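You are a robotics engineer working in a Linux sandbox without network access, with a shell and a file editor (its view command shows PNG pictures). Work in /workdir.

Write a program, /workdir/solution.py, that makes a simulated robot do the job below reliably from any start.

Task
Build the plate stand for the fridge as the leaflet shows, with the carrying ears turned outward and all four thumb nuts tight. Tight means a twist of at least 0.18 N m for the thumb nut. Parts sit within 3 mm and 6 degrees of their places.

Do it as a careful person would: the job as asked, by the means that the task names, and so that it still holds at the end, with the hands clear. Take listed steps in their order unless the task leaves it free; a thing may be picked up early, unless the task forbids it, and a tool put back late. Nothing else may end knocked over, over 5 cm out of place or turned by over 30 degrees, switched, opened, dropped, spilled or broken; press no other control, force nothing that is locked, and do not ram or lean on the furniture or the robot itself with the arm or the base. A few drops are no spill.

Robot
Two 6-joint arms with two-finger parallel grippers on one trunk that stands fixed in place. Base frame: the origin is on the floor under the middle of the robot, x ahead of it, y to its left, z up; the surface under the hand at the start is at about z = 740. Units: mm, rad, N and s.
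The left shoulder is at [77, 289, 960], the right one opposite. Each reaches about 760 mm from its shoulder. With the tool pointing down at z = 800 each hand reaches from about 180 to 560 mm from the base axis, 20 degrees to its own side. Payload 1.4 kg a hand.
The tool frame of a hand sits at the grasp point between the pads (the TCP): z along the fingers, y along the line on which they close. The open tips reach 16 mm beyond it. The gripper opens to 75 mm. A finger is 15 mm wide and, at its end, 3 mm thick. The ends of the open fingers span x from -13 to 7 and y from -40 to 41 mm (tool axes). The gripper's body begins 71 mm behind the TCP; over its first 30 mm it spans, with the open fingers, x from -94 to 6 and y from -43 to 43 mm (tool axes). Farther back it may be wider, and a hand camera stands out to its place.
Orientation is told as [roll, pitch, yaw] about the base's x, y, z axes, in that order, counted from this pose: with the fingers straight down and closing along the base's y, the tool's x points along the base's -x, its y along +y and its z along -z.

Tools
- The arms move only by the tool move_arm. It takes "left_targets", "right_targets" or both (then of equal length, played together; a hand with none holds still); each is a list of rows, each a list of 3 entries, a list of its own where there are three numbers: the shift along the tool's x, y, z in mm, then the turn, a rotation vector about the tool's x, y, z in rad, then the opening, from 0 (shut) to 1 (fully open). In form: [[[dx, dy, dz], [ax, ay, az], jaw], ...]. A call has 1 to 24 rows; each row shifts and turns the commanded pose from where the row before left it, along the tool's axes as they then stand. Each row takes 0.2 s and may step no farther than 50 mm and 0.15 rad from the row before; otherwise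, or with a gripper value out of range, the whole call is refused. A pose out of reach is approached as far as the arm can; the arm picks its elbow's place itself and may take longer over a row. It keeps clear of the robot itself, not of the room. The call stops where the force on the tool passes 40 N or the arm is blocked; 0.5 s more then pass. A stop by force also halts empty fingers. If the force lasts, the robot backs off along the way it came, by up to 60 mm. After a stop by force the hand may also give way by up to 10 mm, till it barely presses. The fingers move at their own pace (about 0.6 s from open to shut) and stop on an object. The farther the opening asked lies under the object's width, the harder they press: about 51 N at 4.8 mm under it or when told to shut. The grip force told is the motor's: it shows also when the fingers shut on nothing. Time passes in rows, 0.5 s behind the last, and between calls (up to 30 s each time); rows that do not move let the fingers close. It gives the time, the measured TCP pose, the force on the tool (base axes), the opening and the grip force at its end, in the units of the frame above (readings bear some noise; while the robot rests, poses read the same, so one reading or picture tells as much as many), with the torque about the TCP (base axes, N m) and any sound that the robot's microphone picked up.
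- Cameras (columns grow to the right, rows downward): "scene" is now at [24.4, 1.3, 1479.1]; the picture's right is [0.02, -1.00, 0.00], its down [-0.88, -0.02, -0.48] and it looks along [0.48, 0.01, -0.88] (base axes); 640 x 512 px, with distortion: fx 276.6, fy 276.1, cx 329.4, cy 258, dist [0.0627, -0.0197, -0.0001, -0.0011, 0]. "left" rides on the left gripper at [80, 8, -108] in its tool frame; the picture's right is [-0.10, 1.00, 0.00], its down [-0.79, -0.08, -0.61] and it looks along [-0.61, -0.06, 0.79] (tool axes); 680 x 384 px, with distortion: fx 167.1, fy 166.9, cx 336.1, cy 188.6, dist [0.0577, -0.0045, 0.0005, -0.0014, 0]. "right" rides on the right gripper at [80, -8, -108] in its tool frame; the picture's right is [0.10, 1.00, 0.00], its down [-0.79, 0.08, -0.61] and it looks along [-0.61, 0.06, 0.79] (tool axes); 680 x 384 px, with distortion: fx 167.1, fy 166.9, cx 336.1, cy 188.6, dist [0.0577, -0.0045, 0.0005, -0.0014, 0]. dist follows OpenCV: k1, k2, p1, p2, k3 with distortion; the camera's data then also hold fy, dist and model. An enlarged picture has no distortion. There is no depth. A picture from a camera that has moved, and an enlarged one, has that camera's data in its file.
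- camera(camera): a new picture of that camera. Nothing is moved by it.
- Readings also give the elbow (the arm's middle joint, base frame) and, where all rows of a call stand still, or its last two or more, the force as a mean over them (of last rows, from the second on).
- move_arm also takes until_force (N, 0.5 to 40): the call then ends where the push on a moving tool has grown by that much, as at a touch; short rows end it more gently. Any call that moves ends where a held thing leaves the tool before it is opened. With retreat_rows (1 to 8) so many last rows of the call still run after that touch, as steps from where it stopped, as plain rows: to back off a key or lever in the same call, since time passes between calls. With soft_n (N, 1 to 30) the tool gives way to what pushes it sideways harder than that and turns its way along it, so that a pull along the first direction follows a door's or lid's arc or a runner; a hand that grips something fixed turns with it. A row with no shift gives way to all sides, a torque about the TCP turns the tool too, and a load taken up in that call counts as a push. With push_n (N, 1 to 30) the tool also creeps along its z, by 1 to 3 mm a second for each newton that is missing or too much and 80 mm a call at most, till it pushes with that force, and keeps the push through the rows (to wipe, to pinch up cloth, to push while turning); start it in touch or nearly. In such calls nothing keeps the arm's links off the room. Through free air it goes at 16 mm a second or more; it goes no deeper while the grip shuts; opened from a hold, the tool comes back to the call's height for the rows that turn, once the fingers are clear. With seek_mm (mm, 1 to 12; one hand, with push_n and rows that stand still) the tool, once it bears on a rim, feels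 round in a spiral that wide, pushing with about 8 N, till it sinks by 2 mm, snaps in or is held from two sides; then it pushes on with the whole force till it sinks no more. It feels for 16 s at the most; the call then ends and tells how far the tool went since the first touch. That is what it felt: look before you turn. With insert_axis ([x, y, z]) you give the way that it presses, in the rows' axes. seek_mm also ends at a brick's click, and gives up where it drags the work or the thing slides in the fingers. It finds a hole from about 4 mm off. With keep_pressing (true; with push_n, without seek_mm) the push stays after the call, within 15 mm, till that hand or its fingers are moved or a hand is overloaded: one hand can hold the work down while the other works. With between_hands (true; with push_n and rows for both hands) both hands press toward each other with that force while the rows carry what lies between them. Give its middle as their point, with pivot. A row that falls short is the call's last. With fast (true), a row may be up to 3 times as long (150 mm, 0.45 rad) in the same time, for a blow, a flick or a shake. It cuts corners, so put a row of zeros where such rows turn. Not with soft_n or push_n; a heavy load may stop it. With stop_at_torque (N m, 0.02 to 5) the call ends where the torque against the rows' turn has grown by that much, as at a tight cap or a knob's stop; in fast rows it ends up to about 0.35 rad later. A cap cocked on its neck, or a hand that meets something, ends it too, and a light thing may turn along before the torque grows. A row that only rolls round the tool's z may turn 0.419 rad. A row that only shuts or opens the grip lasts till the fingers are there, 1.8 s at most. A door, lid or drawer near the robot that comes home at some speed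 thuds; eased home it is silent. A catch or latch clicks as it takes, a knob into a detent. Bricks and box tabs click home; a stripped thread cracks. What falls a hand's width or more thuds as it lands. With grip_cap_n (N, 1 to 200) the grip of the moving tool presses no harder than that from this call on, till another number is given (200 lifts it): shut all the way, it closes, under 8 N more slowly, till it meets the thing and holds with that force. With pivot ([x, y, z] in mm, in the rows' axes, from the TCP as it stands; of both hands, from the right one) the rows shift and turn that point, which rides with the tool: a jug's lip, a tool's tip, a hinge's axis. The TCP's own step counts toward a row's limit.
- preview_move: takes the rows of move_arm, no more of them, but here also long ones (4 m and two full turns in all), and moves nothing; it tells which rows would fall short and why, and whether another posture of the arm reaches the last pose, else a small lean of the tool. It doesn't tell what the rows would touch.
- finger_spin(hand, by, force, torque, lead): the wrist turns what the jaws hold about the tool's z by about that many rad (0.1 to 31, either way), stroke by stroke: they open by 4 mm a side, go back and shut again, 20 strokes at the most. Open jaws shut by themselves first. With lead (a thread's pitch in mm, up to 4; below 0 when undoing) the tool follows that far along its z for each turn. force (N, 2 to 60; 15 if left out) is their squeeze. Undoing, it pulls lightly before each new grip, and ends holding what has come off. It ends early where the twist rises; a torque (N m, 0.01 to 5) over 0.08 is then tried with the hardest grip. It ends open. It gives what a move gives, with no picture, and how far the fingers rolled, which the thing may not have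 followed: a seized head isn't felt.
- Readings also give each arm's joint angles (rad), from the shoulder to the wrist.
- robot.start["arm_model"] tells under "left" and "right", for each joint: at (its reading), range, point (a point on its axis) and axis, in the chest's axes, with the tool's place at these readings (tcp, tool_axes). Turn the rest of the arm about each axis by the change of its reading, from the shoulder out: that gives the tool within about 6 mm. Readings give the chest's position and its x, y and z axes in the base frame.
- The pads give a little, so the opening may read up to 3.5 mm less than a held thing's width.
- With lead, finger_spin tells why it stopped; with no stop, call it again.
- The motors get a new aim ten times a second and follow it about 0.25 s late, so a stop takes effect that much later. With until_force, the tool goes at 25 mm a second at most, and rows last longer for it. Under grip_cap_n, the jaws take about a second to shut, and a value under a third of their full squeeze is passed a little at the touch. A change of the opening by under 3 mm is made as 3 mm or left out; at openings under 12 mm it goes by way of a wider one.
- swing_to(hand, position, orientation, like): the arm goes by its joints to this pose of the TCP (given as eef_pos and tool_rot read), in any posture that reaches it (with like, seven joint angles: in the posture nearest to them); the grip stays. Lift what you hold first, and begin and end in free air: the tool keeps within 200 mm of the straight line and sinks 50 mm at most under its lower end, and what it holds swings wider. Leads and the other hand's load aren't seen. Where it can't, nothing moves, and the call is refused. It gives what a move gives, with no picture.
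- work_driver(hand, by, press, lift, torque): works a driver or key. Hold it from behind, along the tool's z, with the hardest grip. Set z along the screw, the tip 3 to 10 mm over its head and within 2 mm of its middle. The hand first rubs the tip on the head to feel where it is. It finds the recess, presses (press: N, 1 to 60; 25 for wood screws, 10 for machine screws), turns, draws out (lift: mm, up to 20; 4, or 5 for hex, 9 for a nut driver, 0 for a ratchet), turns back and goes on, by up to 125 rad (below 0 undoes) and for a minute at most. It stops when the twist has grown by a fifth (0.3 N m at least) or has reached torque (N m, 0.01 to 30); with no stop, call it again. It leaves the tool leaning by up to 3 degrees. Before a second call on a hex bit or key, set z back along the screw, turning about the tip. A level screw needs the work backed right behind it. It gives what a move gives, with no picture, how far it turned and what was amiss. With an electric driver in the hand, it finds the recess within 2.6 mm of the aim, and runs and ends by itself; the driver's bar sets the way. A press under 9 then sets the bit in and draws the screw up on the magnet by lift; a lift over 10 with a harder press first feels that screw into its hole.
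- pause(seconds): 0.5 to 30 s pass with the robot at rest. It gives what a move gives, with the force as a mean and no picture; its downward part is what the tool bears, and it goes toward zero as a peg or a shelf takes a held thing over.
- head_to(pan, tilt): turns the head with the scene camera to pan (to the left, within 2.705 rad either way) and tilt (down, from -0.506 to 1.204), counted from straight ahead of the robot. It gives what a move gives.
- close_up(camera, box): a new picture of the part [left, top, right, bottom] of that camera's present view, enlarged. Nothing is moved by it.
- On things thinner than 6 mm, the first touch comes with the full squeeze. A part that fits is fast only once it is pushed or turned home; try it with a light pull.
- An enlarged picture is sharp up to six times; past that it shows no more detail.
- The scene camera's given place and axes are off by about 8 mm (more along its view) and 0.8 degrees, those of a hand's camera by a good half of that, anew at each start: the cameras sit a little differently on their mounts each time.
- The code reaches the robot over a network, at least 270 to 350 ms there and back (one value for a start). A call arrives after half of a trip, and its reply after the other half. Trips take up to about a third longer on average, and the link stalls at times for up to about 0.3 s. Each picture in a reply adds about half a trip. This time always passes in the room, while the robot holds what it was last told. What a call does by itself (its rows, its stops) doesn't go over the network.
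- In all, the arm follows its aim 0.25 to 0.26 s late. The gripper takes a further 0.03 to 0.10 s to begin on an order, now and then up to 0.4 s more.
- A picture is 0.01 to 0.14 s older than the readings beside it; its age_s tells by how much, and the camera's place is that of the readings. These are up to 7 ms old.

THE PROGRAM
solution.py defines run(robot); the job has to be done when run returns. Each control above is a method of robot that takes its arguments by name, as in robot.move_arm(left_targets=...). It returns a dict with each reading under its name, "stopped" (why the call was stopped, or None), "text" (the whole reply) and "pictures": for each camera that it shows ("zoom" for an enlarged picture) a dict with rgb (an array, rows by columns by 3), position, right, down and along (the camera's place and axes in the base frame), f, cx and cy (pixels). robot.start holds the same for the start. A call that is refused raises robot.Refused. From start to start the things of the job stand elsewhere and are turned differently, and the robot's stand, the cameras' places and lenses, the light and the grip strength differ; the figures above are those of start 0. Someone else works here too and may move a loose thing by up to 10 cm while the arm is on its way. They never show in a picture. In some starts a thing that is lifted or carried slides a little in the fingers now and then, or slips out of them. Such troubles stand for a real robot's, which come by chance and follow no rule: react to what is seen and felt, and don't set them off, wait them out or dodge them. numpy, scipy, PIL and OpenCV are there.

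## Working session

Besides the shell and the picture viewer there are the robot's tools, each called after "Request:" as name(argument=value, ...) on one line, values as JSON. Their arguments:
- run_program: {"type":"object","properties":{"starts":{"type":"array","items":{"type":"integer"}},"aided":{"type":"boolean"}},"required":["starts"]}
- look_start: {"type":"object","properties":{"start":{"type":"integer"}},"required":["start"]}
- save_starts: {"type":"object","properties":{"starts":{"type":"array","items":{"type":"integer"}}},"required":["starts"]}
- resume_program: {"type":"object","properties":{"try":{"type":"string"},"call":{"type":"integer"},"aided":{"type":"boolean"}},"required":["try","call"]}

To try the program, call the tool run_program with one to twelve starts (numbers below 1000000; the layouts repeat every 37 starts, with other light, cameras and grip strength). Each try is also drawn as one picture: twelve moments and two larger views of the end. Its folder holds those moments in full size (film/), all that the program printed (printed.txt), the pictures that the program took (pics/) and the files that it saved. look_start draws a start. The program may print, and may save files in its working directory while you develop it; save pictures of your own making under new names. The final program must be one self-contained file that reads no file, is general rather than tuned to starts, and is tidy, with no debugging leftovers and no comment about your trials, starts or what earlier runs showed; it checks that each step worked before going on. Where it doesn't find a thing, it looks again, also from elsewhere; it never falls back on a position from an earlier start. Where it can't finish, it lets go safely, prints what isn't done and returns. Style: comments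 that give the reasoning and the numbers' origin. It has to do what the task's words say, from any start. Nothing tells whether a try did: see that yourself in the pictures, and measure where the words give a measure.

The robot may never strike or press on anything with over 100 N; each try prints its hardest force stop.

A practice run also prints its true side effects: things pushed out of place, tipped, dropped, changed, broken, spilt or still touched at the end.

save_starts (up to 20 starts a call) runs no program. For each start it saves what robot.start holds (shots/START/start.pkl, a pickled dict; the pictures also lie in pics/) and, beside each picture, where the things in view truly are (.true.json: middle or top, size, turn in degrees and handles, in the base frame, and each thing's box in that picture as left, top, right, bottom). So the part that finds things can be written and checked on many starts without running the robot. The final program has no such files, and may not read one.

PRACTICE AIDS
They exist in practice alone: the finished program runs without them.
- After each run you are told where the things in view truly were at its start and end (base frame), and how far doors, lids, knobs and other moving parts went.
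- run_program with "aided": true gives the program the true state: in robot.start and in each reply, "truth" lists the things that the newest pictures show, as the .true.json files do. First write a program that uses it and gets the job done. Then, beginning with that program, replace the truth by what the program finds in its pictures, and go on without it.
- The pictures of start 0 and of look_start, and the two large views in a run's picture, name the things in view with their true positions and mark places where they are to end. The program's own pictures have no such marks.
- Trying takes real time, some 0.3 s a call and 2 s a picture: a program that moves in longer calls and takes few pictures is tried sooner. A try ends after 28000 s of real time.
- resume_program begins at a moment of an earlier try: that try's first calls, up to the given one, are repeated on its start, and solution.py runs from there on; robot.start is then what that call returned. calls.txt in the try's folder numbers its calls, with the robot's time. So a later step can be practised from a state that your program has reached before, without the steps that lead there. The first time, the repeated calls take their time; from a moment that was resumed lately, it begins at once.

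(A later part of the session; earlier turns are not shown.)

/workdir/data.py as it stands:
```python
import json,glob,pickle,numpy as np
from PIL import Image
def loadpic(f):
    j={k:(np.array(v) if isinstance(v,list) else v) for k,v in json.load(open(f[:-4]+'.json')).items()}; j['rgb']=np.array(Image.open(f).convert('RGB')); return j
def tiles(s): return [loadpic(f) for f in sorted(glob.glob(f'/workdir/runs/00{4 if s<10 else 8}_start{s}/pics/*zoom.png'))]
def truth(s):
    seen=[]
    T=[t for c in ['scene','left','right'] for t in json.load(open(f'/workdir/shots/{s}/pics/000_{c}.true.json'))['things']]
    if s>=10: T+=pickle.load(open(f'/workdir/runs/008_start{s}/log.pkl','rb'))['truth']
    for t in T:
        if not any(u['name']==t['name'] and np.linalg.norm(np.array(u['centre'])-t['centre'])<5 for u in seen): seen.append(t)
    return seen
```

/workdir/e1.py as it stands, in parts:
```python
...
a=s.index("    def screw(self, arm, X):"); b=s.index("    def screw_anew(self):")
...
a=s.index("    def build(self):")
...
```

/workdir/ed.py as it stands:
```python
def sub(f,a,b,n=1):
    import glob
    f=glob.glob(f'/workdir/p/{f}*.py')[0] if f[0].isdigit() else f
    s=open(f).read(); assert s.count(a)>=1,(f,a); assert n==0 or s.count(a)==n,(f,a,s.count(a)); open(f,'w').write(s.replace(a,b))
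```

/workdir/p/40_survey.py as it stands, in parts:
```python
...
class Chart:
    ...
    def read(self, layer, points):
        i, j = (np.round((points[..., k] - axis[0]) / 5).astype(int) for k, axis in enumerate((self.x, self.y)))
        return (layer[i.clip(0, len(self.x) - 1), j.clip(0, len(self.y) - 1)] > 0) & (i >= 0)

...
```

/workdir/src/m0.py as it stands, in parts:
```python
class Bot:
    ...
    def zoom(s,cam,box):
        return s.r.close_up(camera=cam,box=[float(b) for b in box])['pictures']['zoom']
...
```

Request:
run_program(starts=[37,38,39,40,41,42,43,44,45,46,47,48], aided=true)

```text
start 37: the program ran to its end; ended at 13 s after 8 calls; force stops 0; side effects: none; picture: runs/018_start37/film.png
truly, at the start (base frame, mm): plate stand base middle [407.0, -39.0, 836.0], turned -90.0 degrees; plate ring middle [320.0, -292.0, 755.0], turned -95.0 degrees; plate bar middle [404.0, 295.0, 762.0], turned -84.0 degrees; plate bar middle [458.0, 301.0, 762.0], turned -84.0 degrees; plate bar middle [512.0, 306.0, 762.0], turned -84.0 degrees; plate bar middle [635.0, 358.0, 754.0], turned 70.0 degrees; carrying ear middle [302.0, 352.0, 764.0], turned -120.0 degrees; carrying ear middle [309.0, 187.0, 764.0], turned -62.0 degrees; short sleeve middle [610.0, -200.0, 769.0], turned 52.0 degrees; long sleeve middle [535.0, -253.0, 787.0], turned -93.0 degrees; short sleeve middle [521.0, -180.0, 748.0], turned -5.0 degrees; long sleeve middle [532.0, -307.0, 787.0], turned -93.0 degrees; short sleeve middle [645.0, -364.0, 769.0], turned -12.0 degrees; long sleeve middle [529.0, -361.0, 787.0], turned -93.0 degrees; short sleeve middle [489.0, -418.0, 777.0], turned 34.0 degrees; long sleeve middle [526.0, -415.0, 787.0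], turned -93.0 degrees
truly, at the end (base frame, mm): plate stand base middle [407.0, -39.0, 836.0], turned -90.0 degrees; plate ring middle [320.0, -292.0, 755.0], turned -95.0 degrees; plate bar middle [404.0, 295.0, 762.0], turned -84.0 degrees; plate bar middle [458.0, 301.0, 762.0], turned -84.0 degrees; plate bar middle [512.0, 306.0, 762.0], turned -84.0 degrees; plate bar middle [635.0, 358.0, 754.0], turned 70.0 degrees; carrying ear middle [302.0, 352.0, 764.0], turned -120.0 degrees; carrying ear middle [309.0, 187.0, 764.0], turned -62.0 degrees; short sleeve middle [610.0, -200.0, 769.0], turned 52.0 degrees; long sleeve middle [535.0, -253.0, 787.0], turned -93.0 degrees; short sleeve middle [521.0, -180.0, 748.0], turned -5.0 degrees; long sleeve middle [532.0, -307.0, 787.0], turned -93.0 degrees; short sleeve middle [645.0, -364.0, 769.0], turned -12.0 degrees; long sleeve middle [529.0, -361.0, 787.0], turned -93.0 degrees; short sleeve middle [489.0, -418.0, 777.0], turned 34.0 degrees; long sleeve middle [526.0, -415.0, 787.0], turned -93.0 degrees

start 38: the program ran to its end; ended at 14 s after 8 calls; force stops 0; side effects: none; picture: runs/018_start38/film.png
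truly, at the start (base frame, mm): plate stand base middle [445.0, -89.0, 836.0], turned -165.0 degrees; plate ring middle [355.0, -400.0, 755.0], turned -90.0 degrees; plate bar middle [435.0, 251.0, 762.0], turned -87.0 degrees; plate bar middle [489.0, 254.0, 762.0], turned -87.0 degrees; plate bar middle [542.0, 256.0, 762.0], turned -87.0 degrees; plate bar middle [596.0, 258.0, 762.0], turned -87.0 degrees; carrying ear middle [345.0, 320.0, 764.0], turned -88.0 degrees; carrying ear middle [349.0, 113.0, 759.0], turned 132.0 degrees; short sleeve middle [679.0, -357.0, 769.0], turned 36.0 degrees; long sleeve middle [585.0, -299.0, 787.0], turned -90.0 degrees; short sleeve middle [669.0, -271.0, 769.0], turned -123.0 degrees; long sleeve middle [585.0, -353.0, 787.0], turned -90.0 degrees; short sleeve middle [636.0, -379.0, 769.0], turned -162.0 degrees; long sleeve middle [585.0, -407.0, 787.0], turned -90.0 degrees; short sleeve middle [532.0, -441.0, 777.0], turned -174.0 degrees; long sleeve middle [585.0, -461.0, 787.0], turned -90.0 degrees
truly, at the end (base frame, mm): plate stand base middle [445.0, -89.0, 836.0], turned -165.0 degrees; plate ring middle [355.0, -400.0, 755.0], turned -90.0 degrees; plate bar middle [435.0, 251.0, 762.0], turned -87.0 degrees; plate bar middle [489.0, 254.0, 762.0], turned -87.0 degrees; plate bar middle [542.0, 256.0, 762.0], turned -87.0 degrees; plate bar middle [596.0, 258.0, 762.0], turned -87.0 degrees; carrying ear middle [345.0, 320.0, 764.0], turned -88.0 degrees; carrying ear middle [349.0, 113.0, 759.0], turned 132.0 degrees; short sleeve middle [679.0, -357.0, 769.0], turned 36.0 degrees; long sleeve middle [585.0, -299.0, 787.0], turned -90.0 degrees; short sleeve middle [669.0, -271.0, 769.0], turned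 -123.0 degrees; long sleeve middle [585.0, -353.0, 787.0], turned -90.0 degrees; short sleeve middle [636.0, -379.0, 769.0], turned -162.0 degrees; long sleeve middle [585.0, -407.0, 787.0], turned -90.0 degrees; short sleeve middle [532.0, -441.0, 777.0], turned -174.0 degrees; long sleeve middle [585.0, -461.0, 787.0], turned -90.0 degrees

start 39: the program ran to its end; ended at 13 s after 8 calls; force stops 0; side effects: none; picture: runs/018_start39/film.png
truly, at the start (base frame, mm): plate stand base middle [444.0, 104.0, 836.0], turned -166.0 degrees; plate ring middle [278.0, -230.0, 755.0], turned -1.0 degrees; plate bar middle [404.0, 446.0, 762.0], turned -78.0 degrees; plate bar middle [456.0, 457.0, 762.0], turned -78.0 degrees; plate bar middle [509.0, 468.0, 762.0], turned -78.0 degrees; plate bar middle [562.0, 479.0, 762.0], turned -78.0 degrees; carrying ear middle [292.0, 447.0, 762.0], turned -126.0 degrees; carrying ear middle [333.0, 292.0, 756.0], turned -12.0 degrees; short sleeve middle [577.0, -28.0, 769.0], turned 37.0 degrees; long sleeve middle [535.0, -99.0, 787.0], turned -90.0 degrees; short sleeve middle [647.0, -157.0, 769.0], turned -152.0 degrees; long sleeve middle [535.0, -153.0, 787.0], turned -90.0 degrees; short sleeve middle [715.0, -127.0, 769.0], turned 153.0 degrees; long sleeve middle [535.0, -207.0, 787.0], turned -90.0 degrees; short sleeve middle [652.0, -204.0, 769.0], turned -15.0 degrees; long sleeve middle [535.0, -261.0, 787.0], turned -90.0 degrees
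truly, at the end (base frame, mm): plate stand base middle [444.0, 104.0, 836.0], turned -166.0 degrees; plate ring middle [278.0, -230.0, 755.0], turned -1.0 degrees; plate bar middle [404.0, 446.0, 762.0], turned -78.0 degrees; plate bar middle [456.0, 457.0, 762.0], turned -78.0 degrees; plate bar middle [509.0, 468.0, 762.0], turned -78.0 degrees; plate bar middle [562.0, 479.0, 762.0], turned -78.0 degrees; carrying ear middle [292.0, 447.0, 762.0], turned -126.0 degrees; carrying ear middle [333.0, 292.0, 756.0], turned -12.0 degrees; short sleeve middle [577.0, -28.0, 769.0], turned 37.0 degrees; long sleeve middle [535.0, -99.0, 787.0], turned -90.0 degrees; short sleeve middle [647.0, -157.0, 769.0], turned -152.0 degrees; long sleeve middle [535.0, -153.0, 787.0], turned -90.0 degrees; short sleeve middle [715.0, -127.0, 769.0], turned 153.0 degrees; long sleeve middle [535.0, -207.0, 787.0], turned -90.0 degrees; short sleeve middle [652.0, -204.0, 769.0], turned -15.0 degrees; long sleeve middle [535.0, -261.0, 787.0], turned -90.0 degrees

start 40: the program ran to its end; ended at 14 s after 8 calls; force stops 0; side effects: none; picture: runs/018_start40/film.png
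truly, at the start (base frame, mm): plate stand base middle [437.0, -23.0, 836.0], turned 155.0 degrees; plate ring middle [305.0, -350.0, 755.0], turned -90.0 degrees; plate bar middle [353.0, 266.0, 762.0], turned -90.0 degrees; plate bar middle [407.0, 266.0, 762.0], turned -90.0 degrees; plate bar middle [611.0, 343.0, 746.0], turned 78.0 degrees; plate bar middle [515.0, 266.0, 762.0], turned -90.0 degrees; carrying ear middle [265.0, 348.0, 761.0], turned 3.0 degrees; carrying ear middle [256.0, 248.0, 762.0], turned 107.0 degrees; short sleeve middle [561.0, -185.0, 769.0], turned 65.0 degrees; long sleeve middle [535.0, -249.0, 787.0], turned -90.0 degrees; short sleeve middle [609.0, -294.0, 769.0], turned 133.0 degrees; long sleeve middle [535.0, -303.0, 787.0], turned -90.0 degrees; short sleeve middle [495.0, -396.0, 777.0], turned 121.0 degrees; long sleeve middle [535.0, -357.0, 787.0], turned -90.0 degrees; short sleeve middle [618.0, -386.0, 769.0], turned -101.0 degrees; long sleeve middle [535.0, -411.0, 787.0], turned -90.0 degrees
truly, at the end (base frame, mm): plate stand base middle [437.0, -23.0, 836.0], turned 155.0 degrees; plate ring middle [305.0, -350.0, 755.0], turned -90.0 degrees; plate bar middle [353.0, 266.0, 762.0], turned -90.0 degrees; plate bar middle [407.0, 266.0, 762.0], turned -90.0 degrees; plate bar middle [611.0, 343.0, 746.0], turned 78.0 degrees; plate bar middle [515.0, 266.0, 762.0], turned -90.0 degrees; carrying ear middle [265.0, 348.0, 761.0], turned 3.0 degrees; carrying ear middle [256.0, 248.0, 762.0], turned 107.0 degrees; short sleeve middle [561.0, -185.0, 769.0], turned 65.0 degrees; long sleeve middle [535.0, -249.0, 787.0], turned -90.0 degrees; short sleeve middle [609.0, -294.0, 769.0], turned 133.0 degrees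; long sleeve middle [535.0, -303.0, 787.0], turned -90.0 degrees; short sleeve middle [495.0, -396.0, 777.0], turned 121.0 degrees; long sleeve middle [535.0, -357.0, 787.0], turned -90.0 degrees; short sleeve middle [618.0, -386.0, 769.0], turned -101.0 degrees; long sleeve middle [535.0, -411.0, 787.0], turned -90.0 degrees

start 41: the program ran to its end; ended at 14 s after 8 calls; force stops 0; side effects: none; picture: runs/018_start41/film.png
truly, at the start (base frame, mm): plate stand base middle [463.0, -53.0, 836.0], turned 155.0 degrees; plate ring middle [300.0, -479.0, 755.0], turned -152.0 degrees; plate bar middle [401.0, 236.0, 762.0], turned -90.0 degrees; plate bar middle [455.0, 236.0, 762.0], turned -90.0 degrees; plate bar middle [509.0, 236.0, 762.0], turned -90.0 degrees; plate bar middle [645.0, 274.0, 754.0], turned -117.0 degrees; carrying ear middle [314.0, 308.0, 764.0], turned -90.0 degrees; carrying ear middle [311.0, 167.0, 764.0], turned -17.0 degrees; short sleeve middle [578.0, -279.0, 769.0], turned 45.0 degrees; long sleeve middle [535.0, -299.0, 787.0], turned -90.0 degrees; short sleeve middle [600.0, -236.0, 769.0], turned -63.0 degrees; long sleeve middle [535.0, -353.0, 787.0], turned -90.0 degrees; short sleeve middle [471.0, -427.0, 777.0], turned 127.0 degrees; long sleeve middle [535.0, -407.0, 787.0], turned -90.0 degrees; short sleeve middle [475.0, -461.0, 777.0], turned -90.0 degrees; long sleeve middle [535.0, -461.0, 787.0], turned -90.0 degrees
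truly, at the end (base frame, mm): plate stand base middle [463.0, -53.0, 836.0], turned 155.0 degrees; plate ring middle [300.0, -479.0, 755.0], turned -152.0 degrees; plate bar middle [401.0, 236.0, 762.0], turned -90.0 degrees; plate bar middle [455.0, 236.0, 762.0], turned -90.0 degrees; plate bar middle [509.0, 236.0, 762.0], turned -90.0 degrees; plate bar middle [645.0, 274.0, 754.0], turned -117.0 degrees; carrying ear middle [314.0, 308.0, 764.0], turned -90.0 degrees; carrying ear middle [311.0, 167.0, 764.0], turned -17.0 degrees; short sleeve middle [578.0, -279.0, 769.0], turned 45.0 degrees; long sleeve middle [535.0, -299.0, 787.0], turned -90.0 degrees; short sleeve middle [600.0, -236.0, 769.0], turned -63.0 degrees; long sleeve middle [535.0, -353.0, 787.0], turned -90.0 degrees; short sleeve middle [471.0, -427.0, 777.0], turned 127.0 degrees; long sleeve middle [535.0, -407.0, 787.0], turned -90.0 degrees; short sleeve middle [475.0, -461.0, 777.0], turned -90.0 degrees; long sleeve middle [535.0, -461.0, 787.0], turned -90.0 degrees

start 42: the program ran to its end; ended at 13 s after 8 calls; force stops 0; side effects: none; picture: runs/018_start42/film.png
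truly, at the start (base frame, mm): plate stand base middle [371.0, -28.0, 836.0], turned -6.0 degrees; plate ring middle [258.0, -422.0, 755.0], turned -44.0 degrees; plate bar middle [321.0, 298.0, 762.0], turned -89.0 degrees; plate bar middle [375.0, 299.0, 762.0], turned -89.0 degrees; plate bar middle [429.0, 300.0, 762.0], turned -89.0 degrees; plate bar middle [522.0, 287.0, 746.0], turned -88.0 degrees; carrying ear middle [234.0, 369.0, 764.0], turned -89.0 degrees; carrying ear middle [236.0, 225.0, 764.0], turned -89.0 degrees; short sleeve middle [530.0, -167.0, 769.0], turned 21.0 degrees; long sleeve middle [480.0, -255.0, 787.0], turned -89.0 degrees; short sleeve middle [478.0, -170.0, 769.0], turned 156.0 degrees; long sleeve middle [481.0, -309.0, 787.0], turned -89.0 degrees; short sleeve middle [636.0, -358.0, 769.0], turned 66.0 degrees; long sleeve middle [482.0, -363.0, 787.0], turned -89.0 degrees; short sleeve middle [571.0, -408.0, 769.0], turned 0.0 degrees; long sleeve middle [483.0, -417.0, 787.0], turned -89.0 degrees
truly, at the end (base frame, mm): plate stand base middle [371.0, -28.0, 836.0], turned -6.0 degrees; plate ring middle [258.0, -422.0, 755.0], turned -44.0 degrees; plate bar middle [321.0, 298.0, 762.0], turned -89.0 degrees; plate bar middle [375.0, 299.0, 762.0], turned -89.0 degrees; plate bar middle [429.0, 300.0, 762.0], turned -89.0 degrees; plate bar middle [522.0, 287.0, 746.0], turned -88.0 degrees; carrying ear middle [234.0, 369.0, 764.0], turned -89.0 degrees; carrying ear middle [236.0, 225.0, 764.0], turned -89.0 degrees; short sleeve middle [530.0, -167.0, 769.0], turned 21.0 degrees; long sleeve middle [480.0, -255.0, 787.0], turned -89.0 degrees; short sleeve middle [478.0, -170.0, 769.0], turned 156.0 degrees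; long sleeve middle [481.0, -309.0, 787.0], turned -89.0 degrees; short sleeve middle [636.0, -358.0, 769.0], turned 66.0 degrees; long sleeve middle [482.0, -363.0, 787.0], turned -89.0 degrees; short sleeve middle [571.0, -408.0, 769.0], turned 0.0 degrees; long sleeve middle [483.0, -417.0, 787.0], turned -89.0 degrees

start 43: the program ran to its end; ended at 17 s after 10 calls; force stops 0; side effects: none; picture: runs/018_start43/film.png
truly, at the start (base frame, mm): plate stand base middle [449.0, 116.0, 836.0], turned -116.0 degrees; plate ring middle [305.0, -200.0, 755.0], turned -90.0 degrees; plate bar middle [366.0, 456.0, 762.0], turned -90.0 degrees; plate bar middle [420.0, 457.0, 762.0], turned -90.0 degrees; plate bar middle [474.0, 457.0, 762.0], turned -90.0 degrees; plate bar middle [537.0, 455.0, 762.0], turned 87.0 degrees; carrying ear middle [279.0, 528.0, 764.0], turned -90.0 degrees; carrying ear middle [250.0, 387.0, 763.0], turned 111.0 degrees; short sleeve middle [613.0, -60.0, 769.0], turned -101.0 degrees; long sleeve middle [535.0, -99.0, 787.0], turned -90.0 degrees; short sleeve middle [625.0, -145.0, 769.0], turned 129.0 degrees; long sleeve middle [535.0, -153.0, 787.0], turned -90.0 degrees; short sleeve middle [488.0, -216.0, 777.0], turned -173.0 degrees; long sleeve middle [535.0, -207.0, 787.0], turned -90.0 degrees; short sleeve middle [612.0, -244.0, 769.0], turned 91.0 degrees; long sleeve middle [535.0, -261.0, 787.0], turned -90.0 degrees
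truly, at the end (base frame, mm): plate stand base middle [449.0, 116.0, 836.0], turned -116.0 degrees; plate ring middle [305.0, -200.0, 755.0], turned -90.0 degrees; plate bar middle [366.0, 456.0, 762.0], turned -90.0 degrees; plate bar middle [420.0, 457.0, 762.0], turned -90.0 degrees; plate bar middle [474.0, 457.0, 762.0], turned -90.0 degrees; plate bar middle [537.0, 455.0, 762.0], turned 87.0 degrees; carrying ear middle [279.0, 528.0, 764.0], turned -90.0 degrees; carrying ear middle [250.0, 387.0, 763.0], turned 111.0 degrees; short sleeve middle [613.0, -60.0, 769.0], turned -101.0 degrees; long sleeve middle [535.0, -99.0, 787.0], turned -90.0 degrees; short sleeve middle [625.0, -145.0, 769.0], turned 129.0 degrees; long sleeve middle [535.0, -153.0, 787.0], turned -90.0 degrees; short sleeve middle [488.0, -216.0, 777.0], turned -173.0 degrees; long sleeve middle [535.0, -207.0, 787.0], turned -90.0 degrees; short sleeve middle [612.0, -244.0, 769.0], turned 91.0 degrees; long sleeve middle [535.0, -261.0, 787.0], turned -90.0 degrees

start 44: the program ran to its end; ended at 14 s after 8 calls; force stops 0; side effects: none; picture: runs/018_start44/film.png
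truly, at the start (base frame, mm): plate stand base middle [490.0, -62.0, 836.0], turned 167.0 degrees; plate ring middle [347.0, -504.0, 754.0], turned -31.0 degrees; plate bar middle [439.0, 233.0, 762.0], turned -95.0 degrees; plate bar middle [493.0, 228.0, 762.0], turned -95.0 degrees; plate bar middle [547.0, 224.0, 762.0], turned -95.0 degrees; plate bar middle [600.0, 219.0, 762.0], turned -95.0 degrees; carrying ear middle [360.0, 313.0, 764.0], turned -95.0 degrees; carrying ear middle [348.0, 156.0, 764.0], turned 113.0 degrees; short sleeve middle [647.0, -325.0, 769.0], turned -123.0 degrees; long sleeve middle [585.0, -299.0, 787.0], turned -90.0 degrees; short sleeve middle [551.0, -320.0, 777.0], turned 166.0 degrees; long sleeve middle [585.0, -353.0, 787.0], turned -90.0 degrees; short sleeve middle [525.0, -407.0, 777.0], turned -90.0 degrees; long sleeve middle [585.0, -407.0, 787.0], turned -90.0 degrees; short sleeve middle [705.0, -420.0, 769.0], turned -72.0 degrees; long sleeve middle [585.0, -461.0, 787.0], turned -90.0 degrees
truly, at the end (base frame, mm): plate stand base middle [490.0, -62.0, 836.0], turned 167.0 degrees; plate ring middle [347.0, -504.0, 754.0], turned -31.0 degrees; plate bar middle [439.0, 233.0, 762.0], turned -95.0 degrees; plate bar middle [493.0, 228.0, 762.0], turned -95.0 degrees; plate bar middle [547.0, 224.0, 762.0], turned -95.0 degrees; plate bar middle [600.0, 219.0, 762.0], turned -95.0 degrees; carrying ear middle [360.0, 313.0, 764.0], turned -95.0 degrees; carrying ear middle [348.0, 156.0, 764.0], turned 113.0 degrees; short sleeve middle [647.0, -325.0, 769.0], turned -123.0 degrees; long sleeve middle [585.0, -299.0, 787.0], turned -90.0 degrees; short sleeve middle [551.0, -320.0, 777.0], turned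 166.0 degrees; long sleeve middle [585.0, -353.0, 787.0], turned -90.0 degrees; short sleeve middle [525.0, -407.0, 777.0], turned -90.0 degrees; long sleeve middle [585.0, -407.0, 787.0], turned -90.0 degrees; short sleeve middle [705.0, -420.0, 769.0], turned -72.0 degrees; long sleeve middle [585.0, -461.0, 787.0], turned -90.0 degrees

start 45: the program ran to its end; ended at 13 s after 8 calls; force stops 0; side effects: none; picture: runs/018_start45/film.png
truly, at the start (base frame, mm): plate stand base middle [409.0, 44.0, 836.0], turned 3.0 degrees; plate ring middle [290.0, -317.0, 755.0], turned 165.0 degrees; plate bar middle [374.0, 376.0, 762.0], turned -81.0 degrees; plate bar middle [427.0, 384.0, 762.0], turned -81.0 degrees; plate bar middle [481.0, 393.0, 762.0], turned -81.0 degrees; plate bar middle [534.0, 402.0, 762.0], turned -81.0 degrees; carrying ear middle [288.0, 444.0, 764.0], turned -71.0 degrees; carrying ear middle [308.0, 244.0, 761.0], turned 156.0 degrees; short sleeve middle [525.0, -108.0, 769.0], turned -128.0 degrees; long sleeve middle [520.0, -155.0, 787.0], turned -87.0 degrees; short sleeve middle [494.0, -71.0, 769.0], turned 91.0 degrees; long sleeve middle [522.0, -209.0, 787.0], turned -87.0 degrees; short sleeve middle [631.0, -257.0, 769.0], turned 164.0 degrees; long sleeve middle [525.0, -263.0, 787.0], turned -87.0 degrees; short sleeve middle [611.0, -296.0, 769.0], turned -102.0 degrees; long sleeve middle [527.0, -317.0, 787.0], turned -87.0 degrees
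truly, at the end (base frame, mm): plate stand base middle [409.0, 44.0, 836.0], turned 3.0 degrees; plate ring middle [290.0, -317.0, 755.0], turned 165.0 degrees; plate bar middle [374.0, 376.0, 762.0], turned -81.0 degrees; plate bar middle [427.0, 384.0, 762.0], turned -81.0 degrees; plate bar middle [481.0, 393.0, 762.0], turned -81.0 degrees; plate bar middle [534.0, 402.0, 762.0], turned -81.0 degrees; carrying ear middle [288.0, 444.0, 764.0], turned -71.0 degrees; carrying ear middle [308.0, 244.0, 761.0], turned 156.0 degrees; short sleeve middle [525.0, -108.0, 769.0], turned -128.0 degrees; long sleeve middle [520.0, -155.0, 787.0], turned -87.0 degrees; short sleeve middle [494.0, -71.0, 769.0], turned 91.0 degrees; long sleeve middle [522.0, -209.0, 787.0], turned -87.0 degrees; short sleeve middle [631.0, -257.0, 769.0], turned 164.0 degrees; long sleeve middle [525.0, -263.0, 787.0], turned -87.0 degrees; short sleeve middle [611.0, -296.0, 769.0], turned -102.0 degrees; long sleeve middle [527.0, -317.0, 787.0], turned -87.0 degrees

start 46: the program ran to its end; ended at 15 s after 8 calls; force stops 0; side effects: none; picture: runs/018_start46/film.png
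truly, at the start (base frame, mm): plate stand base middle [410.0, -39.0, 836.0], turned -88.0 degrees; plate ring middle [245.0, -275.0, 755.0], turned 19.0 degrees; plate bar middle [329.0, 291.0, 762.0], turned -85.0 degrees; plate bar middle [382.0, 296.0, 762.0], turned -85.0 degrees; plate bar middle [436.0, 301.0, 762.0], turned -85.0 degrees; plate bar middle [490.0, 306.0, 762.0], turned -85.0 degrees; carrying ear middle [216.0, 367.0, 764.0], turned 144.0 degrees; carrying ear middle [259.0, 140.0, 755.0], turned 4.0 degrees; short sleeve middle [437.0, -296.0, 777.0], turned -9.0 degrees; long sleeve middle [485.0, -249.0, 787.0], turned -90.0 degrees; short sleeve middle [619.0, -267.0, 769.0], turned 172.0 degrees; long sleeve middle [485.0, -303.0, 787.0], turned -90.0 degrees; short sleeve middle [662.0, -344.0, 769.0], turned 149.0 degrees; long sleeve middle [485.0, -357.0, 787.0], turned -90.0 degrees; short sleeve middle [564.0, -385.0, 769.0], turned -140.0 degrees; long sleeve middle [485.0, -411.0, 787.0], turned -90.0 degrees
truly, at the end (base frame, mm): plate stand base middle [410.0, -39.0, 836.0], turned -88.0 degrees; plate ring middle [245.0, -275.0, 755.0], turned 19.0 degrees; plate bar middle [329.0, 291.0, 762.0], turned -85.0 degrees; plate bar middle [382.0, 296.0, 762.0], turned -85.0 degrees; plate bar middle [436.0, 301.0, 762.0], turned -85.0 degrees; plate bar middle [490.0, 306.0, 762.0], turned -85.0 degrees; carrying ear middle [216.0, 367.0, 764.0], turned 144.0 degrees; carrying ear middle [259.0, 140.0, 755.0], turned 4.0 degrees; short sleeve middle [437.0, -296.0, 777.0], turned -9.0 degrees; long sleeve middle [485.0, -249.0, 787.0], turned -90.0 degrees; short sleeve middle [619.0, -267.0, 769.0], turned 172.0 degrees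; long sleeve middle [485.0, -303.0, 787.0], turned -90.0 degrees; short sleeve middle [662.0, -344.0, 769.0], turned 149.0 degrees; long sleeve middle [485.0, -357.0, 787.0], turned -90.0 degrees; short sleeve middle [564.0, -385.0, 769.0], turned -140.0 degrees; long sleeve middle [485.0, -411.0, 787.0], turned -90.0 degrees

start 47: the program ran to its end; ended at 14 s after 8 calls; force stops 0; side effects: none; picture: runs/018_start47/film.png
truly, at the start (base frame, mm): plate stand base middle [426.0, -54.0, 836.0], turned 16.0 degrees; plate ring middle [295.0, -389.0, 755.0], turned 86.0 degrees; plate bar middle [378.0, 299.0, 762.0], turned -93.0 degrees; plate bar middle [432.0, 296.0, 762.0], turned -93.0 degrees; plate bar middle [486.0, 293.0, 762.0], turned -93.0 degrees; plate bar middle [566.0, 276.0, 757.0], turned -84.0 degrees; carrying ear middle [296.0, 376.0, 764.0], turned -93.0 degrees; carrying ear middle [288.0, 232.0, 764.0], turned -93.0 degrees; short sleeve middle [665.0, -281.0, 769.0], turned 180.0 degrees; long sleeve middle [535.0, -249.0, 787.0], turned -90.0 degrees; short sleeve middle [571.0, -196.0, 769.0], turned -57.0 degrees; long sleeve middle [535.0, -303.0, 787.0], turned -90.0 degrees; short sleeve middle [672.0, -411.0, 769.0], turned -51.0 degrees; long sleeve middle [535.0, -357.0, 787.0], turned -90.0 degrees; short sleeve middle [498.0, -354.0, 777.0], turned -124.0 degrees; long sleeve middle [535.0, -411.0, 787.0], turned -90.0 degrees
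truly, at the end (base frame, mm): plate stand base middle [426.0, -54.0, 836.0], turned 16.0 degrees; plate ring middle [295.0, -389.0, 755.0], turned 86.0 degrees; plate bar middle [378.0, 299.0, 762.0], turned -93.0 degrees; plate bar middle [432.0, 296.0, 762.0], turned -93.0 degrees; plate bar middle [486.0, 293.0, 762.0], turned -93.0 degrees; plate bar middle [566.0, 276.0, 757.0], turned -84.0 degrees; carrying ear middle [296.0, 376.0, 764.0], turned -93.0 degrees; carrying ear middle [288.0, 232.0, 764.0], turned -93.0 degrees; short sleeve middle [665.0, -281.0, 769.0], turned 180.0 degrees; long sleeve middle [535.0, -249.0, 787.0], turned -90.0 degrees; short sleeve middle [571.0, -196.0, 769.0], turned -57.0 degrees; long sleeve middle [535.0, -303.0, 787.0], turned -90.0 degrees; short sleeve middle [672.0, -411.0, 769.0], turned -51.0 degrees; long sleeve middle [535.0, -357.0, 787.0], turned -90.0 degrees; short sleeve middle [498.0, -354.0, 777.0], turned -124.0 degrees; long sleeve middle [535.0, -411.0, 787.0], turned -90.0 degrees

start 48: the program ran to its end; ended at 14 s after 8 calls; force stops 0; side effects: none; picture: runs/018_start48/film.png
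truly, at the start (base frame, mm): plate stand base middle [346.0, 107.0, 836.0], turned -166.0 degrees; plate ring middle [237.0, -199.0, 755.0], turned 93.0 degrees; plate bar middle [337.0, 472.0, 762.0], turned -89.0 degrees; plate bar middle [400.0, 438.0, 762.0], turned -88.0 degrees; plate bar middle [454.0, 440.0, 762.0], turned -88.0 degrees; plate bar middle [508.0, 442.0, 762.0], turned -88.0 degrees; carrying ear middle [241.0, 498.0, 764.0], turned 110.0 degrees; carrying ear middle [256.0, 336.0, 764.0], turned 46.0 degrees; short sleeve middle [609.0, -162.0, 769.0], turned 43.0 degrees; long sleeve middle [486.0, -103.0, 787.0], turned -92.0 degrees; short sleeve middle [458.0, -35.0, 748.0], turned -2.0 degrees; long sleeve middle [484.0, -157.0, 787.0], turned -92.0 degrees; short sleeve middle [422.0, -209.0, 777.0], turned -92.0 degrees; long sleeve middle [482.0, -211.0, 787.0], turned -92.0 degrees; short sleeve middle [550.0, -203.0, 769.0], turned 148.0 degrees; long sleeve middle [480.0, -265.0, 787.0], turned -92.0 degrees
truly, at the end (base frame, mm): plate stand base middle [346.0, 107.0, 836.0], turned -166.0 degrees; plate ring middle [237.0, -199.0, 755.0], turned 93.0 degrees; plate bar middle [337.0, 472.0, 762.0], turned -89.0 degrees; plate bar middle [400.0, 438.0, 762.0], turned -88.0 degrees; plate bar middle [454.0, 440.0, 762.0], turned -88.0 degrees; plate bar middle [508.0, 442.0, 762.0], turned -88.0 degrees; carrying ear middle [241.0, 498.0, 764.0], turned 110.0 degrees; carrying ear middle [256.0, 336.0, 764.0], turned 46.0 degrees; short sleeve middle [609.0, -162.0, 769.0], turned 43.0 degrees; long sleeve middle [486.0, -103.0, 787.0], turned -92.0 degrees; short sleeve middle [458.0, -35.0, 748.0], turned -2.0 degrees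; long sleeve middle [484.0, -157.0, 787.0], turned -92.0 degrees; short sleeve middle [422.0, -209.0, 777.0], turned -92.0 degrees; long sleeve middle [482.0, -211.0, 787.0], turned -92.0 degrees; short sleeve middle [550.0, -203.0, 769.0], turned 148.0 degrees; long sleeve middle [480.0, -265.0, 787.0], turned -92.0 degrees
```

```bash
cd /workdir; python - <<'E'
exec(open('ed.py').read())
sub('data.py',"def tiles(s): return [loadpic(f) for f in sorted(glob.glob(f'/workdir/runs/00{4 if s<10 else 8}_start{s}/pics/*zoom.png'))]",
"def tiles(s): return [loadpic(f) for f in sorted(glob.glob(f'/workdir/runs/00{4 if s<10 else 8}_start{s}/pics/*zoom.png' if s<18 else f'/workdir/runs/01[789]_start{s}/pics/*zoom.png'))[:3]]")
sub('data.py',"    seen=[]\n","    seen=[]; s%=37\n")
E
cat > sv.sh <<'E'
export OMP_NUM_THREADS=1; (python3 t_survey.py $(seq 0 15) > tmp/a.txt 2>&1 & python3 t_survey.py $(seq 16 19) $(seq 37 48) > tmp/b.txt 2>&1; wait); cat tmp/a.txt tmp/b.txt | sed 's/np.float64//g' | sed -E 's/ t [0-9.]+ [0-9.]+//; s/ +/ /g'
E
time sh sv.sh
```

```text
0 stand 0.84 [-630. 565.] [ 660. -275. 660. 165.]
1 stand 0.81 [-680. 515.] [ 710. -240. 710. 200.]
 bar | 0.98 T0 2,-1,0 | 0.97 T0 2,0,-0 | 0.97 T0 2,-1,-0 | 0.89 T1 8,1,-7
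 ear | 0.82 T8 -0,1,4 | 0.72 T0 4,2,-2
 thumb | 0.83 T82 @451,-498 | 0.81 T4 @334,-284 | 0.78 T1 @410,-306 | 0.66 T1 @445,-407
2 stand 0.89 [-480. 720.] [645. -90. 645. 350.]
 bar | 0.95 T0 -3,-1,0 | 0.92 T0 -3,-0,-0 | 0.90 T1 -3,0,-0 | 0.81 T0 1,5,-7
 ear | 0.78 T6 -4,-4,4 | 0.63 T0 -3,-3,5
 !! short | 0.67 T0 3,1,-0 | 0.67 T0 2,2,-0 | 0.62 T1 -5,1,8
 long | 0.61 T0 3,0,-0 | 0.56 T0 4,0,-0 | 0.56 T0 4,-0,-0 | 0.55 T0 3,0,-0
3 stand 0.87 [-630. 565.] [ 674. -275. 647. 165.]
 bar | 0.97 T0 2,1,-0 | 0.95 T1 2,1,-0 | 0.88 T2 11,4,-14 | 0.79 T0 2,-2,0
 ear | 0.70 T5 1,1,0 | 0.69 T4 2,3,1
 long | 0.74 T0 -1,-2,-0 | 0.72 T0 -1,-2,-0 | 0.68 T0 -1,-2,-0 | 0.68 T0 -2,-2,-0
 thumb | 0.83 T1 @401,-270 | 0.76 T5 @319,-257 | 0.73 T9 @507,-451 | 0.72 T1 @452,-445
4 stand 0.83 [-680. 520.] [ 647. -320. 672. 120.]
 ear | 0.73 T1 -0,-0,-2 | 0.71 T1 -1,1,-2
 !! short | 0.82 T0 2,-1,-0 | 0.77 T0 1,0,-0 | 0.59 T1 -5,3,8
 long | 0.63 T0 3,-2,-0 | 0.61 T0 2,-1,-0 | 0.59 T0 3,-1,-0 | 0.59 T0 2,-1,-0
 thumb | 0.88 T4 @259,-268 | 0.70 T48 @396,-249 | 0.65 T175 @416,-412 | 0.54 T18 @341,-254
5 stand 0.85 [-630. 570.] [ 564. -260. 644. 185.]
 bar | 0.95 T1 -1,0,-0 | 0.94 T1 -1,0,-0 | 0.93 T1 -1,0,-0 | 0.67 T0 -1,1,-1
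 short | 0.83 T0 2,-0,-0 | 0.74 T0 1,-1,0 | 0.69 T0 1,0,-0 | 0.67 T0 3,-0,-0
 long | 0.65 T0 2,-1,-0 | 0.65 T0 2,-2,-0 | 0.64 T0 2,-1,-0 | 0.58 T0 2,-1,-0
6 stand 0.89 [-480. 715.] [684. -5. 624. 445.]
 ear | 0.78 T167 1,-1,-6 | 0.77 T1 3,4,-3
 short | 0.78 T0 0,-0,-0 | 0.76 T0 -1,-1,-0 | 0.76 T0 -0,-1,-0 | 0.70 T4 -3,0,0
 long | 0.78 T0 -0,-1,-0 | 0.74 T0 -0,-1,-0 | 0.74 T0 -0,-1,-0 | 0.71 T0 -0,-1,-0
7 stand 0.90 [-680. 515.] [ 724. -360. 686. 75.]
 ring | 0.55 T2 -1,-2,2
 bar | 0.96 T0 1,0,-0 | 0.95 T0 1,0,-0 | 0.95 T1 1,-0,-0 | 0.82 T0 6,1,-7
 ear | 0.69 T0 3,2,-3 | 0.68 T1 2,1,-2
 short | 0.83 T0 -1,-2,-0 | 0.81 T0 -0,-1,-0 | 0.75 T3 -2,-1,0 | 0.70 T0 -1,-2,-0
 long | 0.68 T0 -1,-3,-0 | 0.68 T0 0,-2,-0 | 0.61 T0 -0,-2,-0 | 0.55 T0 -0,-2,-0
 thumb | 0.84 T50 @276,-288 | 0.80 T33 @341,-391 | 0.79 T46 @277,-381 | 0.62 T32 @413,-317
8 stand 0.90 [-530. 665.] [ 689. -165. 631. 280.]
 bar | 0.98 T0 2,-0,-0 | 0.98 T0 3,-0,-0 | 0.97 T0 2,-1,-0 | 0.86 T0 7,2,-7
 ear | 0.73 T9 0,-0,2 | 0.69 T0 4,3,-3
 short | 0.78 T0 -2,-2,-0 | 0.77 T0 -2,-2,-0 | 0.74 T0 -0,-1,-0 | 0.57 T1 -6,0,8
 long | 0.79 T0 -2,-2,-0 | 0.78 T0 -1,-2,-0 | 0.73 T0 -1,-2,-0 | 0.68 T0 -1,-2,-0
9 stand 0.87 [-630. 565.] [ 594. -225. 624. 215.]
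 bar | 0.97 T0 1,0,-0 | 0.97 T0 1,0,-0 | 0.97 T0 1,0,-0 | 0.89 T1 5,3,-8
 ear | 0.85 T0 1,2,-3 | 0.55 T8 0,1,4
 short | 0.80 T0 -0,-0,-0 | 0.80 T0 0,-1,-0 | 0.79 T0 -0,-0,-0 | 0.71 T0 1,-1,-0
 long | 0.77 T0 0,-1,-0 | 0.75 T0 0,-1,-0 | 0.72 T0 1,-1,-0 | 0.65 T0 1,-1,-0
10 stand 0.81 [-630. 565.] [ 673. -220. 614. 220.]
 bar | 0.98 T0 -1,0,-0 | 0.98 T0 -1,1,-0 | 0.97 T0 -1,-0,-0 | 0.68 T3 -6,-2,7
 thumb | 0.90 T54 @228,-251 | 0.75 T3 @407,-236 | 0.71 T33 @463,-311 | 0.68 T6 @344,-278
11 stand 0.86 [-480. 715.] [582. -25. 603. 415.]
 bar | 0.98 T0 -0,-0,-0 | 0.98 T0 -1,-1,0 | 0.98 T0 -1,-1,-0 | 0.90 T0 4,3,-7
 ear | 0.81 T0 0,1,-3 | 0.70 T0 -0,1,-2
 short | 0.99 T88 -4,-0,9 | 0.81 T0 0,-1,-0 | 0.78 T0 0,-1,-0 | 0.78 T0 1,-0,-0
 long | 0.73 T0 0,-1,-0 | 0.73 T0 1,-1,-0 | 0.71 T0 0,-1,-0 | 0.67 T0 0,-1,-0
 thumb | 0.80 T57 @379,-231 | 0.78 T9 @268,-300 | 0.78 T55 @386,-165 | 0.67 T39 @327,-312
12 stand 0.92 [-530. 665.] [ 667. -125. 653. 315.]
 ear | 0.79 T0 -2,0,-2 | 0.60 T6 -1,-2,0
 long | 0.60 T0 3,-0,-0 | 0.60 T0 2,-0,-0 | 0.56 T0 2,0,-0 | 0.56 T0 3,-0,-0
13 stand 0.83 [-530. 665.] [ 705. -145. 705. 295.]
 short | 0.81 T0 -2,-2,-0 | 0.78 T1 -7,-1,8 | 0.72 T0 -2,-2,-0 | 0.62 T0 -7,-2,8
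 long | 0.67 T0 -2,-3,-0 | 0.64 T0 -1,-2,-0 | 0.64 T0 -1,-2,-0 | 0.61 T0 -1,-2,-0
 thumb | 0.91 T3 @391,-121 | 0.75 T31 @457,-157 | 0.64 T3 @447,-208 | 0.64 T27 @520,-178
14 stand 0.79 [-630. 565.] [ 611. -230. 593. 210.]
 bar | 0.95 T1 1,-0,-0 | 0.94 T1 2,-0,-0 | 0.94 T1 2,1,-0 | 0.80 T1 5,1,-6
 ear | 0.67 T7 1,1,-2 | 0.60 T7 -1,0,5
 short | 0.84 T0 -1,-1,-0 | 0.79 T0 -1,-2,-0 | 0.71 T0 -1,-2,-0 | 0.70 T89 -5,1,9
 long | 0.66 T0 -0,-2,-0 | 0.62 T0 0,-2,-0 | 0.62 T0 0,-1,-0 | 0.57 T0 -1,-2,-0
 thumb | 0.66 T38 @235,-461 | 0.60 T90 @333,-463 | 0.58 T21 @210,-255 | 0.51 T24 @426,-447
15 stand 0.82 [-525. 665.] [ 603. -135. 612. 310.]
 bar | 0.98 T0 -1,0,-0 | 0.98 T0 -1,1,-0 | 0.97 T0 -1,0,-0 | 0.78 T3 2,3,-5
 ear | 0.89 T1 2,4,-7 | 0.73 T0 1,3,-3
 short | 0.81 T0 1,1,-0 | 0.76 T0 1,1,0 | 0.72 T0 2,0,-0 | 0.71 T0 2,0,-0
 long | 0.66 T0 2,-1,-0 | 0.64 T0 2,-0,-0 | 0.61 T0 2,0,-0 | 0.59 T0 2,0,-0
 thumb | 0.73 T1 0,0,1 | 0.70 T27 @367,-261 | 0.66 T8 @303,-143 | 0.62 T73 @386,257
16 stand 0.72 [-580. 620.] [ 606. -245. 586. 195.]
 bar | 0.97 T0 -0,2,1 | 0.97 T0 -1,1,0 | 0.96 T0 -1,1,1 | 0.63 T3 1,1,-1
 short | 0.80 T0 0,0,-0 | 0.78 T1 -6,3,8 | 0.73 T0 -2,1,-0 | 0.66 T1 -5,4,8
 long | 0.75 T0 2,-1,-0 | 0.72 T0 2,-0,-0 | 0.69 T0 1,-0,-0 | 0.68 T0 1,-0,-0
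 thumb | 1.00 T2 @346,-208 | 0.86 T4 @260,-170 | 0.79 T9 @254,-401 | 0.69 T2 @383,-259
17 stand 0.85 [-530. 665.] [ 623. -190. 631. 250.]
 bar | 0.97 T0 -1,0,-0 | 0.97 T0 -2,-0,-0 | 0.95 T0 -2,0,-0 | 0.80 T0 3,5,-8
 ear | 0.73 T1 -1,1,-3 | 0.68 T6 -0,1,-1
 !! short | 0.80 T1 1,1,0 | 0.77 T0 2,-0,0 | 0.66 T0 2,-0,0
 !! long | 0.65 T0 2,-0,-0 | 0.62 T0 3,-0,-0 | 0.60 T0 2,0,-0
 thumb | 0.83 T5 @306,-140 | 0.82 T6 @433,-317 | 0.73 T2 @456,-149 | 0.68 T63 @342,-346
18 stand 0.85 [-530. 665.] [ 621. -185. 596. 255.]
 bar | 0.99 T0 1,-0,-0 | 0.98 T0 1,-0,-0 | 0.98 T0 0,-0,-0 | 0.91 T1 5,3,-8
 ear | 0.84 T0 0,1,-2 | 0.69 T0 2,2,-2
 short | 0.71 T0 -1,-1,0 | 0.59 T0 -1,-1,-0 | 0.54 T84 @202,534 | 0.54 T0 -1,-1,-0
 long | 0.73 T0 -1,-1,-0 | 0.70 T0 -1,-2,-0 | 0.64 T0 -0,-1,-0 | 0.60 T0 -1,-1,-0
 thumb | 0.94 T37 @403,-352 | 0.74 T25 @282,-129 | 0.70 T90 @544,-197 | 0.69 T4 @375,-270
19 stand 0.88 [-480. 720.] [ 557. -150. 573. 290.]
 short | 0.78 T0 3,-0,0 | 0.73 T0 3,1,-0 | 0.72 T0 1,1,0 | 0.61 T0 2,1,0
 long | 0.70 T0 3,-0,-0 | 0.66 T0 3,0,-0 | 0.62 T0 3,0,-0 | 0.56 T0 2,1,-0
 !! thumb | 0.82 T2 @208,-97 | 0.73 T6 @365,-116 | 0.70 T4 @296,-81
37 stand 0.87 [-630. 565.] [ 661. -275. 654. 165.]
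 ear | 0.75 T1 0,0,-2 | 0.69 T1 1,-0,-2
 short | 0.92 T94 -6,1,11 | 0.83 T0 2,-1,-0 | 0.78 T1 -6,3,8 | 0.72 T0 -5,4,8
 long | 0.66 T0 2,-1,-0 | 0.64 T0 2,-1,-0 | 0.61 T0 2,-1,-0 | 0.60 T0 2,-1,-0
 thumb | 0.80 T30 @429,-277 | 0.79 T2 @315,-406 | 0.76 T36 @438,-407 | 0.71 T0 @461,-218
38 stand 0.79 [-680. 515.] [ 710. -240. 710. 200.]
 bar | 0.98 T0 2,-1,-0 | 0.96 T0 2,0,-0 | 0.96 T0 2,-1,-0 | 0.87 T1 8,1,-7
 ear | 0.73 T8 1,1,1 | 0.69 T0 5,2,-3
 short | 0.77 T1 -2,-2,0 | 0.72 T0 -2,-2,-0 | 0.60 T0 -1,-3,-0 | 0.53 T0 -2,-3,-0
 long | 0.72 T0 -2,-3,-0 | 0.69 T0 -2,-3,-0 | 0.66 T0 -1,-3,-0 | 0.62 T0 -1,-2,-0
 !! thumb | 0.67 T32 @414,-308 | 0.59 T5 @333,-284 | 0.53 T174 @450,-496
39 stand 0.91 [-480. 715.] [645. -90. 645. 350.]
 bar | 0.98 T0 -3,-1,-0 | 0.96 T0 -3,0,-0 | 0.94 T0 -3,0,-0 | 0.84 T0 1,5,-7
 ear | 0.68 T1 -3,-3,5 | 0.66 T4 -3,-2,0
 short | 0.77 T0 3,2,-0 | 0.76 T0 3,1,-0 | 0.74 T1 -4,1,8 | 0.55 T0 3,2,-0
 long | 0.68 T0 4,-0,-0 | 0.66 T0 3,0,-0 | 0.65 T0 4,-0,-0 | 0.60 T0 3,0,-0
 thumb | 0.78 T29 @420,-270 | 0.72 T10 @530,-301 | 0.65 T4 @304,-74 | 0.62 T28 @452,-163
40 stand 0.87 [-630. 565.] [ 674. -275. 647. 165.]
 bar | 0.96 T0 3,1,-0 | 0.96 T0 3,1,-0 | 0.87 T2 12,4,-14 | 0.84 T0 2,-2,0
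 ear | 0.68 T6 2,1,1 | 0.68 T3 3,3,2
 short | 0.78 T0 -2,-2,-0 | 0.78 T0 -1,-2,-0 | 0.77 T0 -2,-2,-0 | 0.72 T0 -1,-2,0
 long | 0.66 T0 -0,-2,-0 | 0.63 T0 -1,-2,-0 | 0.61 T0 -1,-2,-0 | 0.56 T0 -2,-3,-0
 thumb | 0.78 T3 @452,-444 | 0.78 T29 @405,-273 | 0.69 T4 @319,-257 | 0.61 T171 @510,-455
41 stand 0.87 [-680. 515.] [ 647. -320. 672. 120.]
 ear | 0.73 T1 -1,0,-2 | 0.70 T0 -0,-0,-3
 short | 0.78 T0 1,-0,-0 | 0.77 T0 2,-1,-0 | 0.77 T1 -5,3,8 | 0.53 T0 2,-2,-0
 long | 0.70 T0 2,-1,-0 | 0.64 T0 2,-1,-0 | 0.62 T0 2,-1,-0 | 0.59 T0 2,-1,-0
 thumb | 0.95 T2 @259,-268 | 0.73 T2 @414,-410 | 0.72 T44 @391,-256 | 0.70 T42 @340,-255
42 stand 0.85 [-630. 570.] [ 564. -260. 644. 185.]
43 stand 0.88 [-480. 715.] [684. -5. 624. 445.]
 ear | 0.81 T1 3,3,-3 | 0.79 T167 1,-1,-6
 long | 0.73 T0 0,-1,-0 | 0.72 T0 -0,-1,-0 | 0.69 T0 -0,-1,-0 | 0.68 T0 -0,-1,-0
 !! thumb | 0.80 T7 @303,-302 | 0.76 T66 @432,-289 | 0.57 T5 @320,-71
44 stand 0.92 [-680. 515.] [ 725. -360. 687. 70.]
 ring | 0.65 T5 -2,-1,-1
 bar | 0.97 T0 1,0,0 | 0.97 T0 1,-0,-0 | 0.95 T0 1,-0,-0 | 0.87 T0 7,1,-7
 short | 0.76 T3 -2,-1,0 | 0.70 T0 -1,-2,0 | 0.67 T0 -0,-2,-0 | 0.62 T0 -1,-2,-0
 long | 0.74 T0 -1,-3,-0 | 0.72 T0 -0,-2,-0 | 0.70 T0 -0,-2,-0 | 0.66 T0 -1,-2,-0
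 thumb | 0.79 T50 @276,-380 | 0.73 T34 @413,-317 | 0.64 T5 @270,-290 | 0.60 T33 @340,-391
45 stand 0.89 [-530. 670.] [ 688. -165. 631. 280.]
 bar | 0.95 T0 2,0,0 | 0.95 T0 2,0,-0 | 0.90 T1 2,-1,-0 | 0.79 T0 7,2,-8
 ear | 0.75 T7 0,0,2 | 0.67 T1 4,3,-3
 short | 0.73 T0 -2,-2,-0 | 0.71 T0 -0,-1,0 | 0.67 T0 -2,-2,-0 | 0.65 T0 -6,0,8
 long | 0.67 T0 -1,-2,-0 | 0.63 T0 -2,-2,-0 | 0.62 T0 -1,-2,-0 | 0.57 T0 -0,-2,-0
46 stand 0.88 [-630. 565.] [ 595. -225. 624. 215.]
 bar | 0.95 T0 1,0,-0 | 0.95 T1 1,-0,0 | 0.91 T0 0,0,-0 | 0.85 T0 5,3,-8
 ear | 0.76 T1 1,1,-2 | 0.53 T10 0,1,3
 short | 0.77 T0 0,-1,-0 | 0.76 T0 0,-0,0 | 0.72 T0 -0,-0,-0 | 0.64 T0 0,-1,-0
 long | 0.66 T0 0,-1,-0 | 0.64 T0 0,-1,-0 | 0.60 T0 1,-1,-0 | 0.55 T0 0,-1,-0
 thumb | 0.78 T9 @428,-449 | 0.71 T28 @362,-198 | 0.67 T2 @377,-439 | 0.65 T3 @246,-437
47 stand 0.77 [-630. 570.] [ 672. -220. 613. 220.]
 bar | 0.95 T0 -1,1,0 | 0.94 T1 -1,-0,0 | 0.92 T1 -1,1,1 | 0.59 T4 -6,-2,7
 short | 0.80 T0 1,-1,-0 | 0.73 T0 2,-0,-0 | 0.73 T0 1,-0,-0 | 0.67 T0 2,-1,-0
 long | 0.63 T0 2,-1,-0 | 0.62 T0 2,-1,-0 | 0.58 T0 2,-1,-0 | 0.52 T0 2,-0,-0
 thumb | 0.84 T53 @228,-251 | 0.82 T32 @462,-311 | 0.74 T2 @407,-236 | 0.67 T4 @344,-277
48 stand 0.86 [-480. 715.] [582. -20. 602. 415.]
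 bar | 0.98 T0 -1,-0,-0 | 0.98 T0 -1,-1,0 | 0.96 T0 -1,-1,-0 | 0.89 T0 4,3,-8
 ear | 0.80 T1 0,1,-3 | 0.66 T0 -1,1,-2
 short | 1.00 T88 -5,-0,9 | 0.81 T0 0,-1,-0 | 0.79 T0 1,-0,-0 | 0.78 T0 0,-1,-0
 long | 0.72 T0 0,-1,-0 | 0.72 T0 0,-1,-0 | 0.69 T0 0,-1,-0 | 0.68 T0 0,-1,-0
 thumb | 0.81 T3 @374,-229 | 0.78 T5 @381,-163 | 0.71 T9 @268,-300 | 0.55 T10 @326,-312
real	2m5.603s
user	3m37.229s
sys	0m24.030s
```

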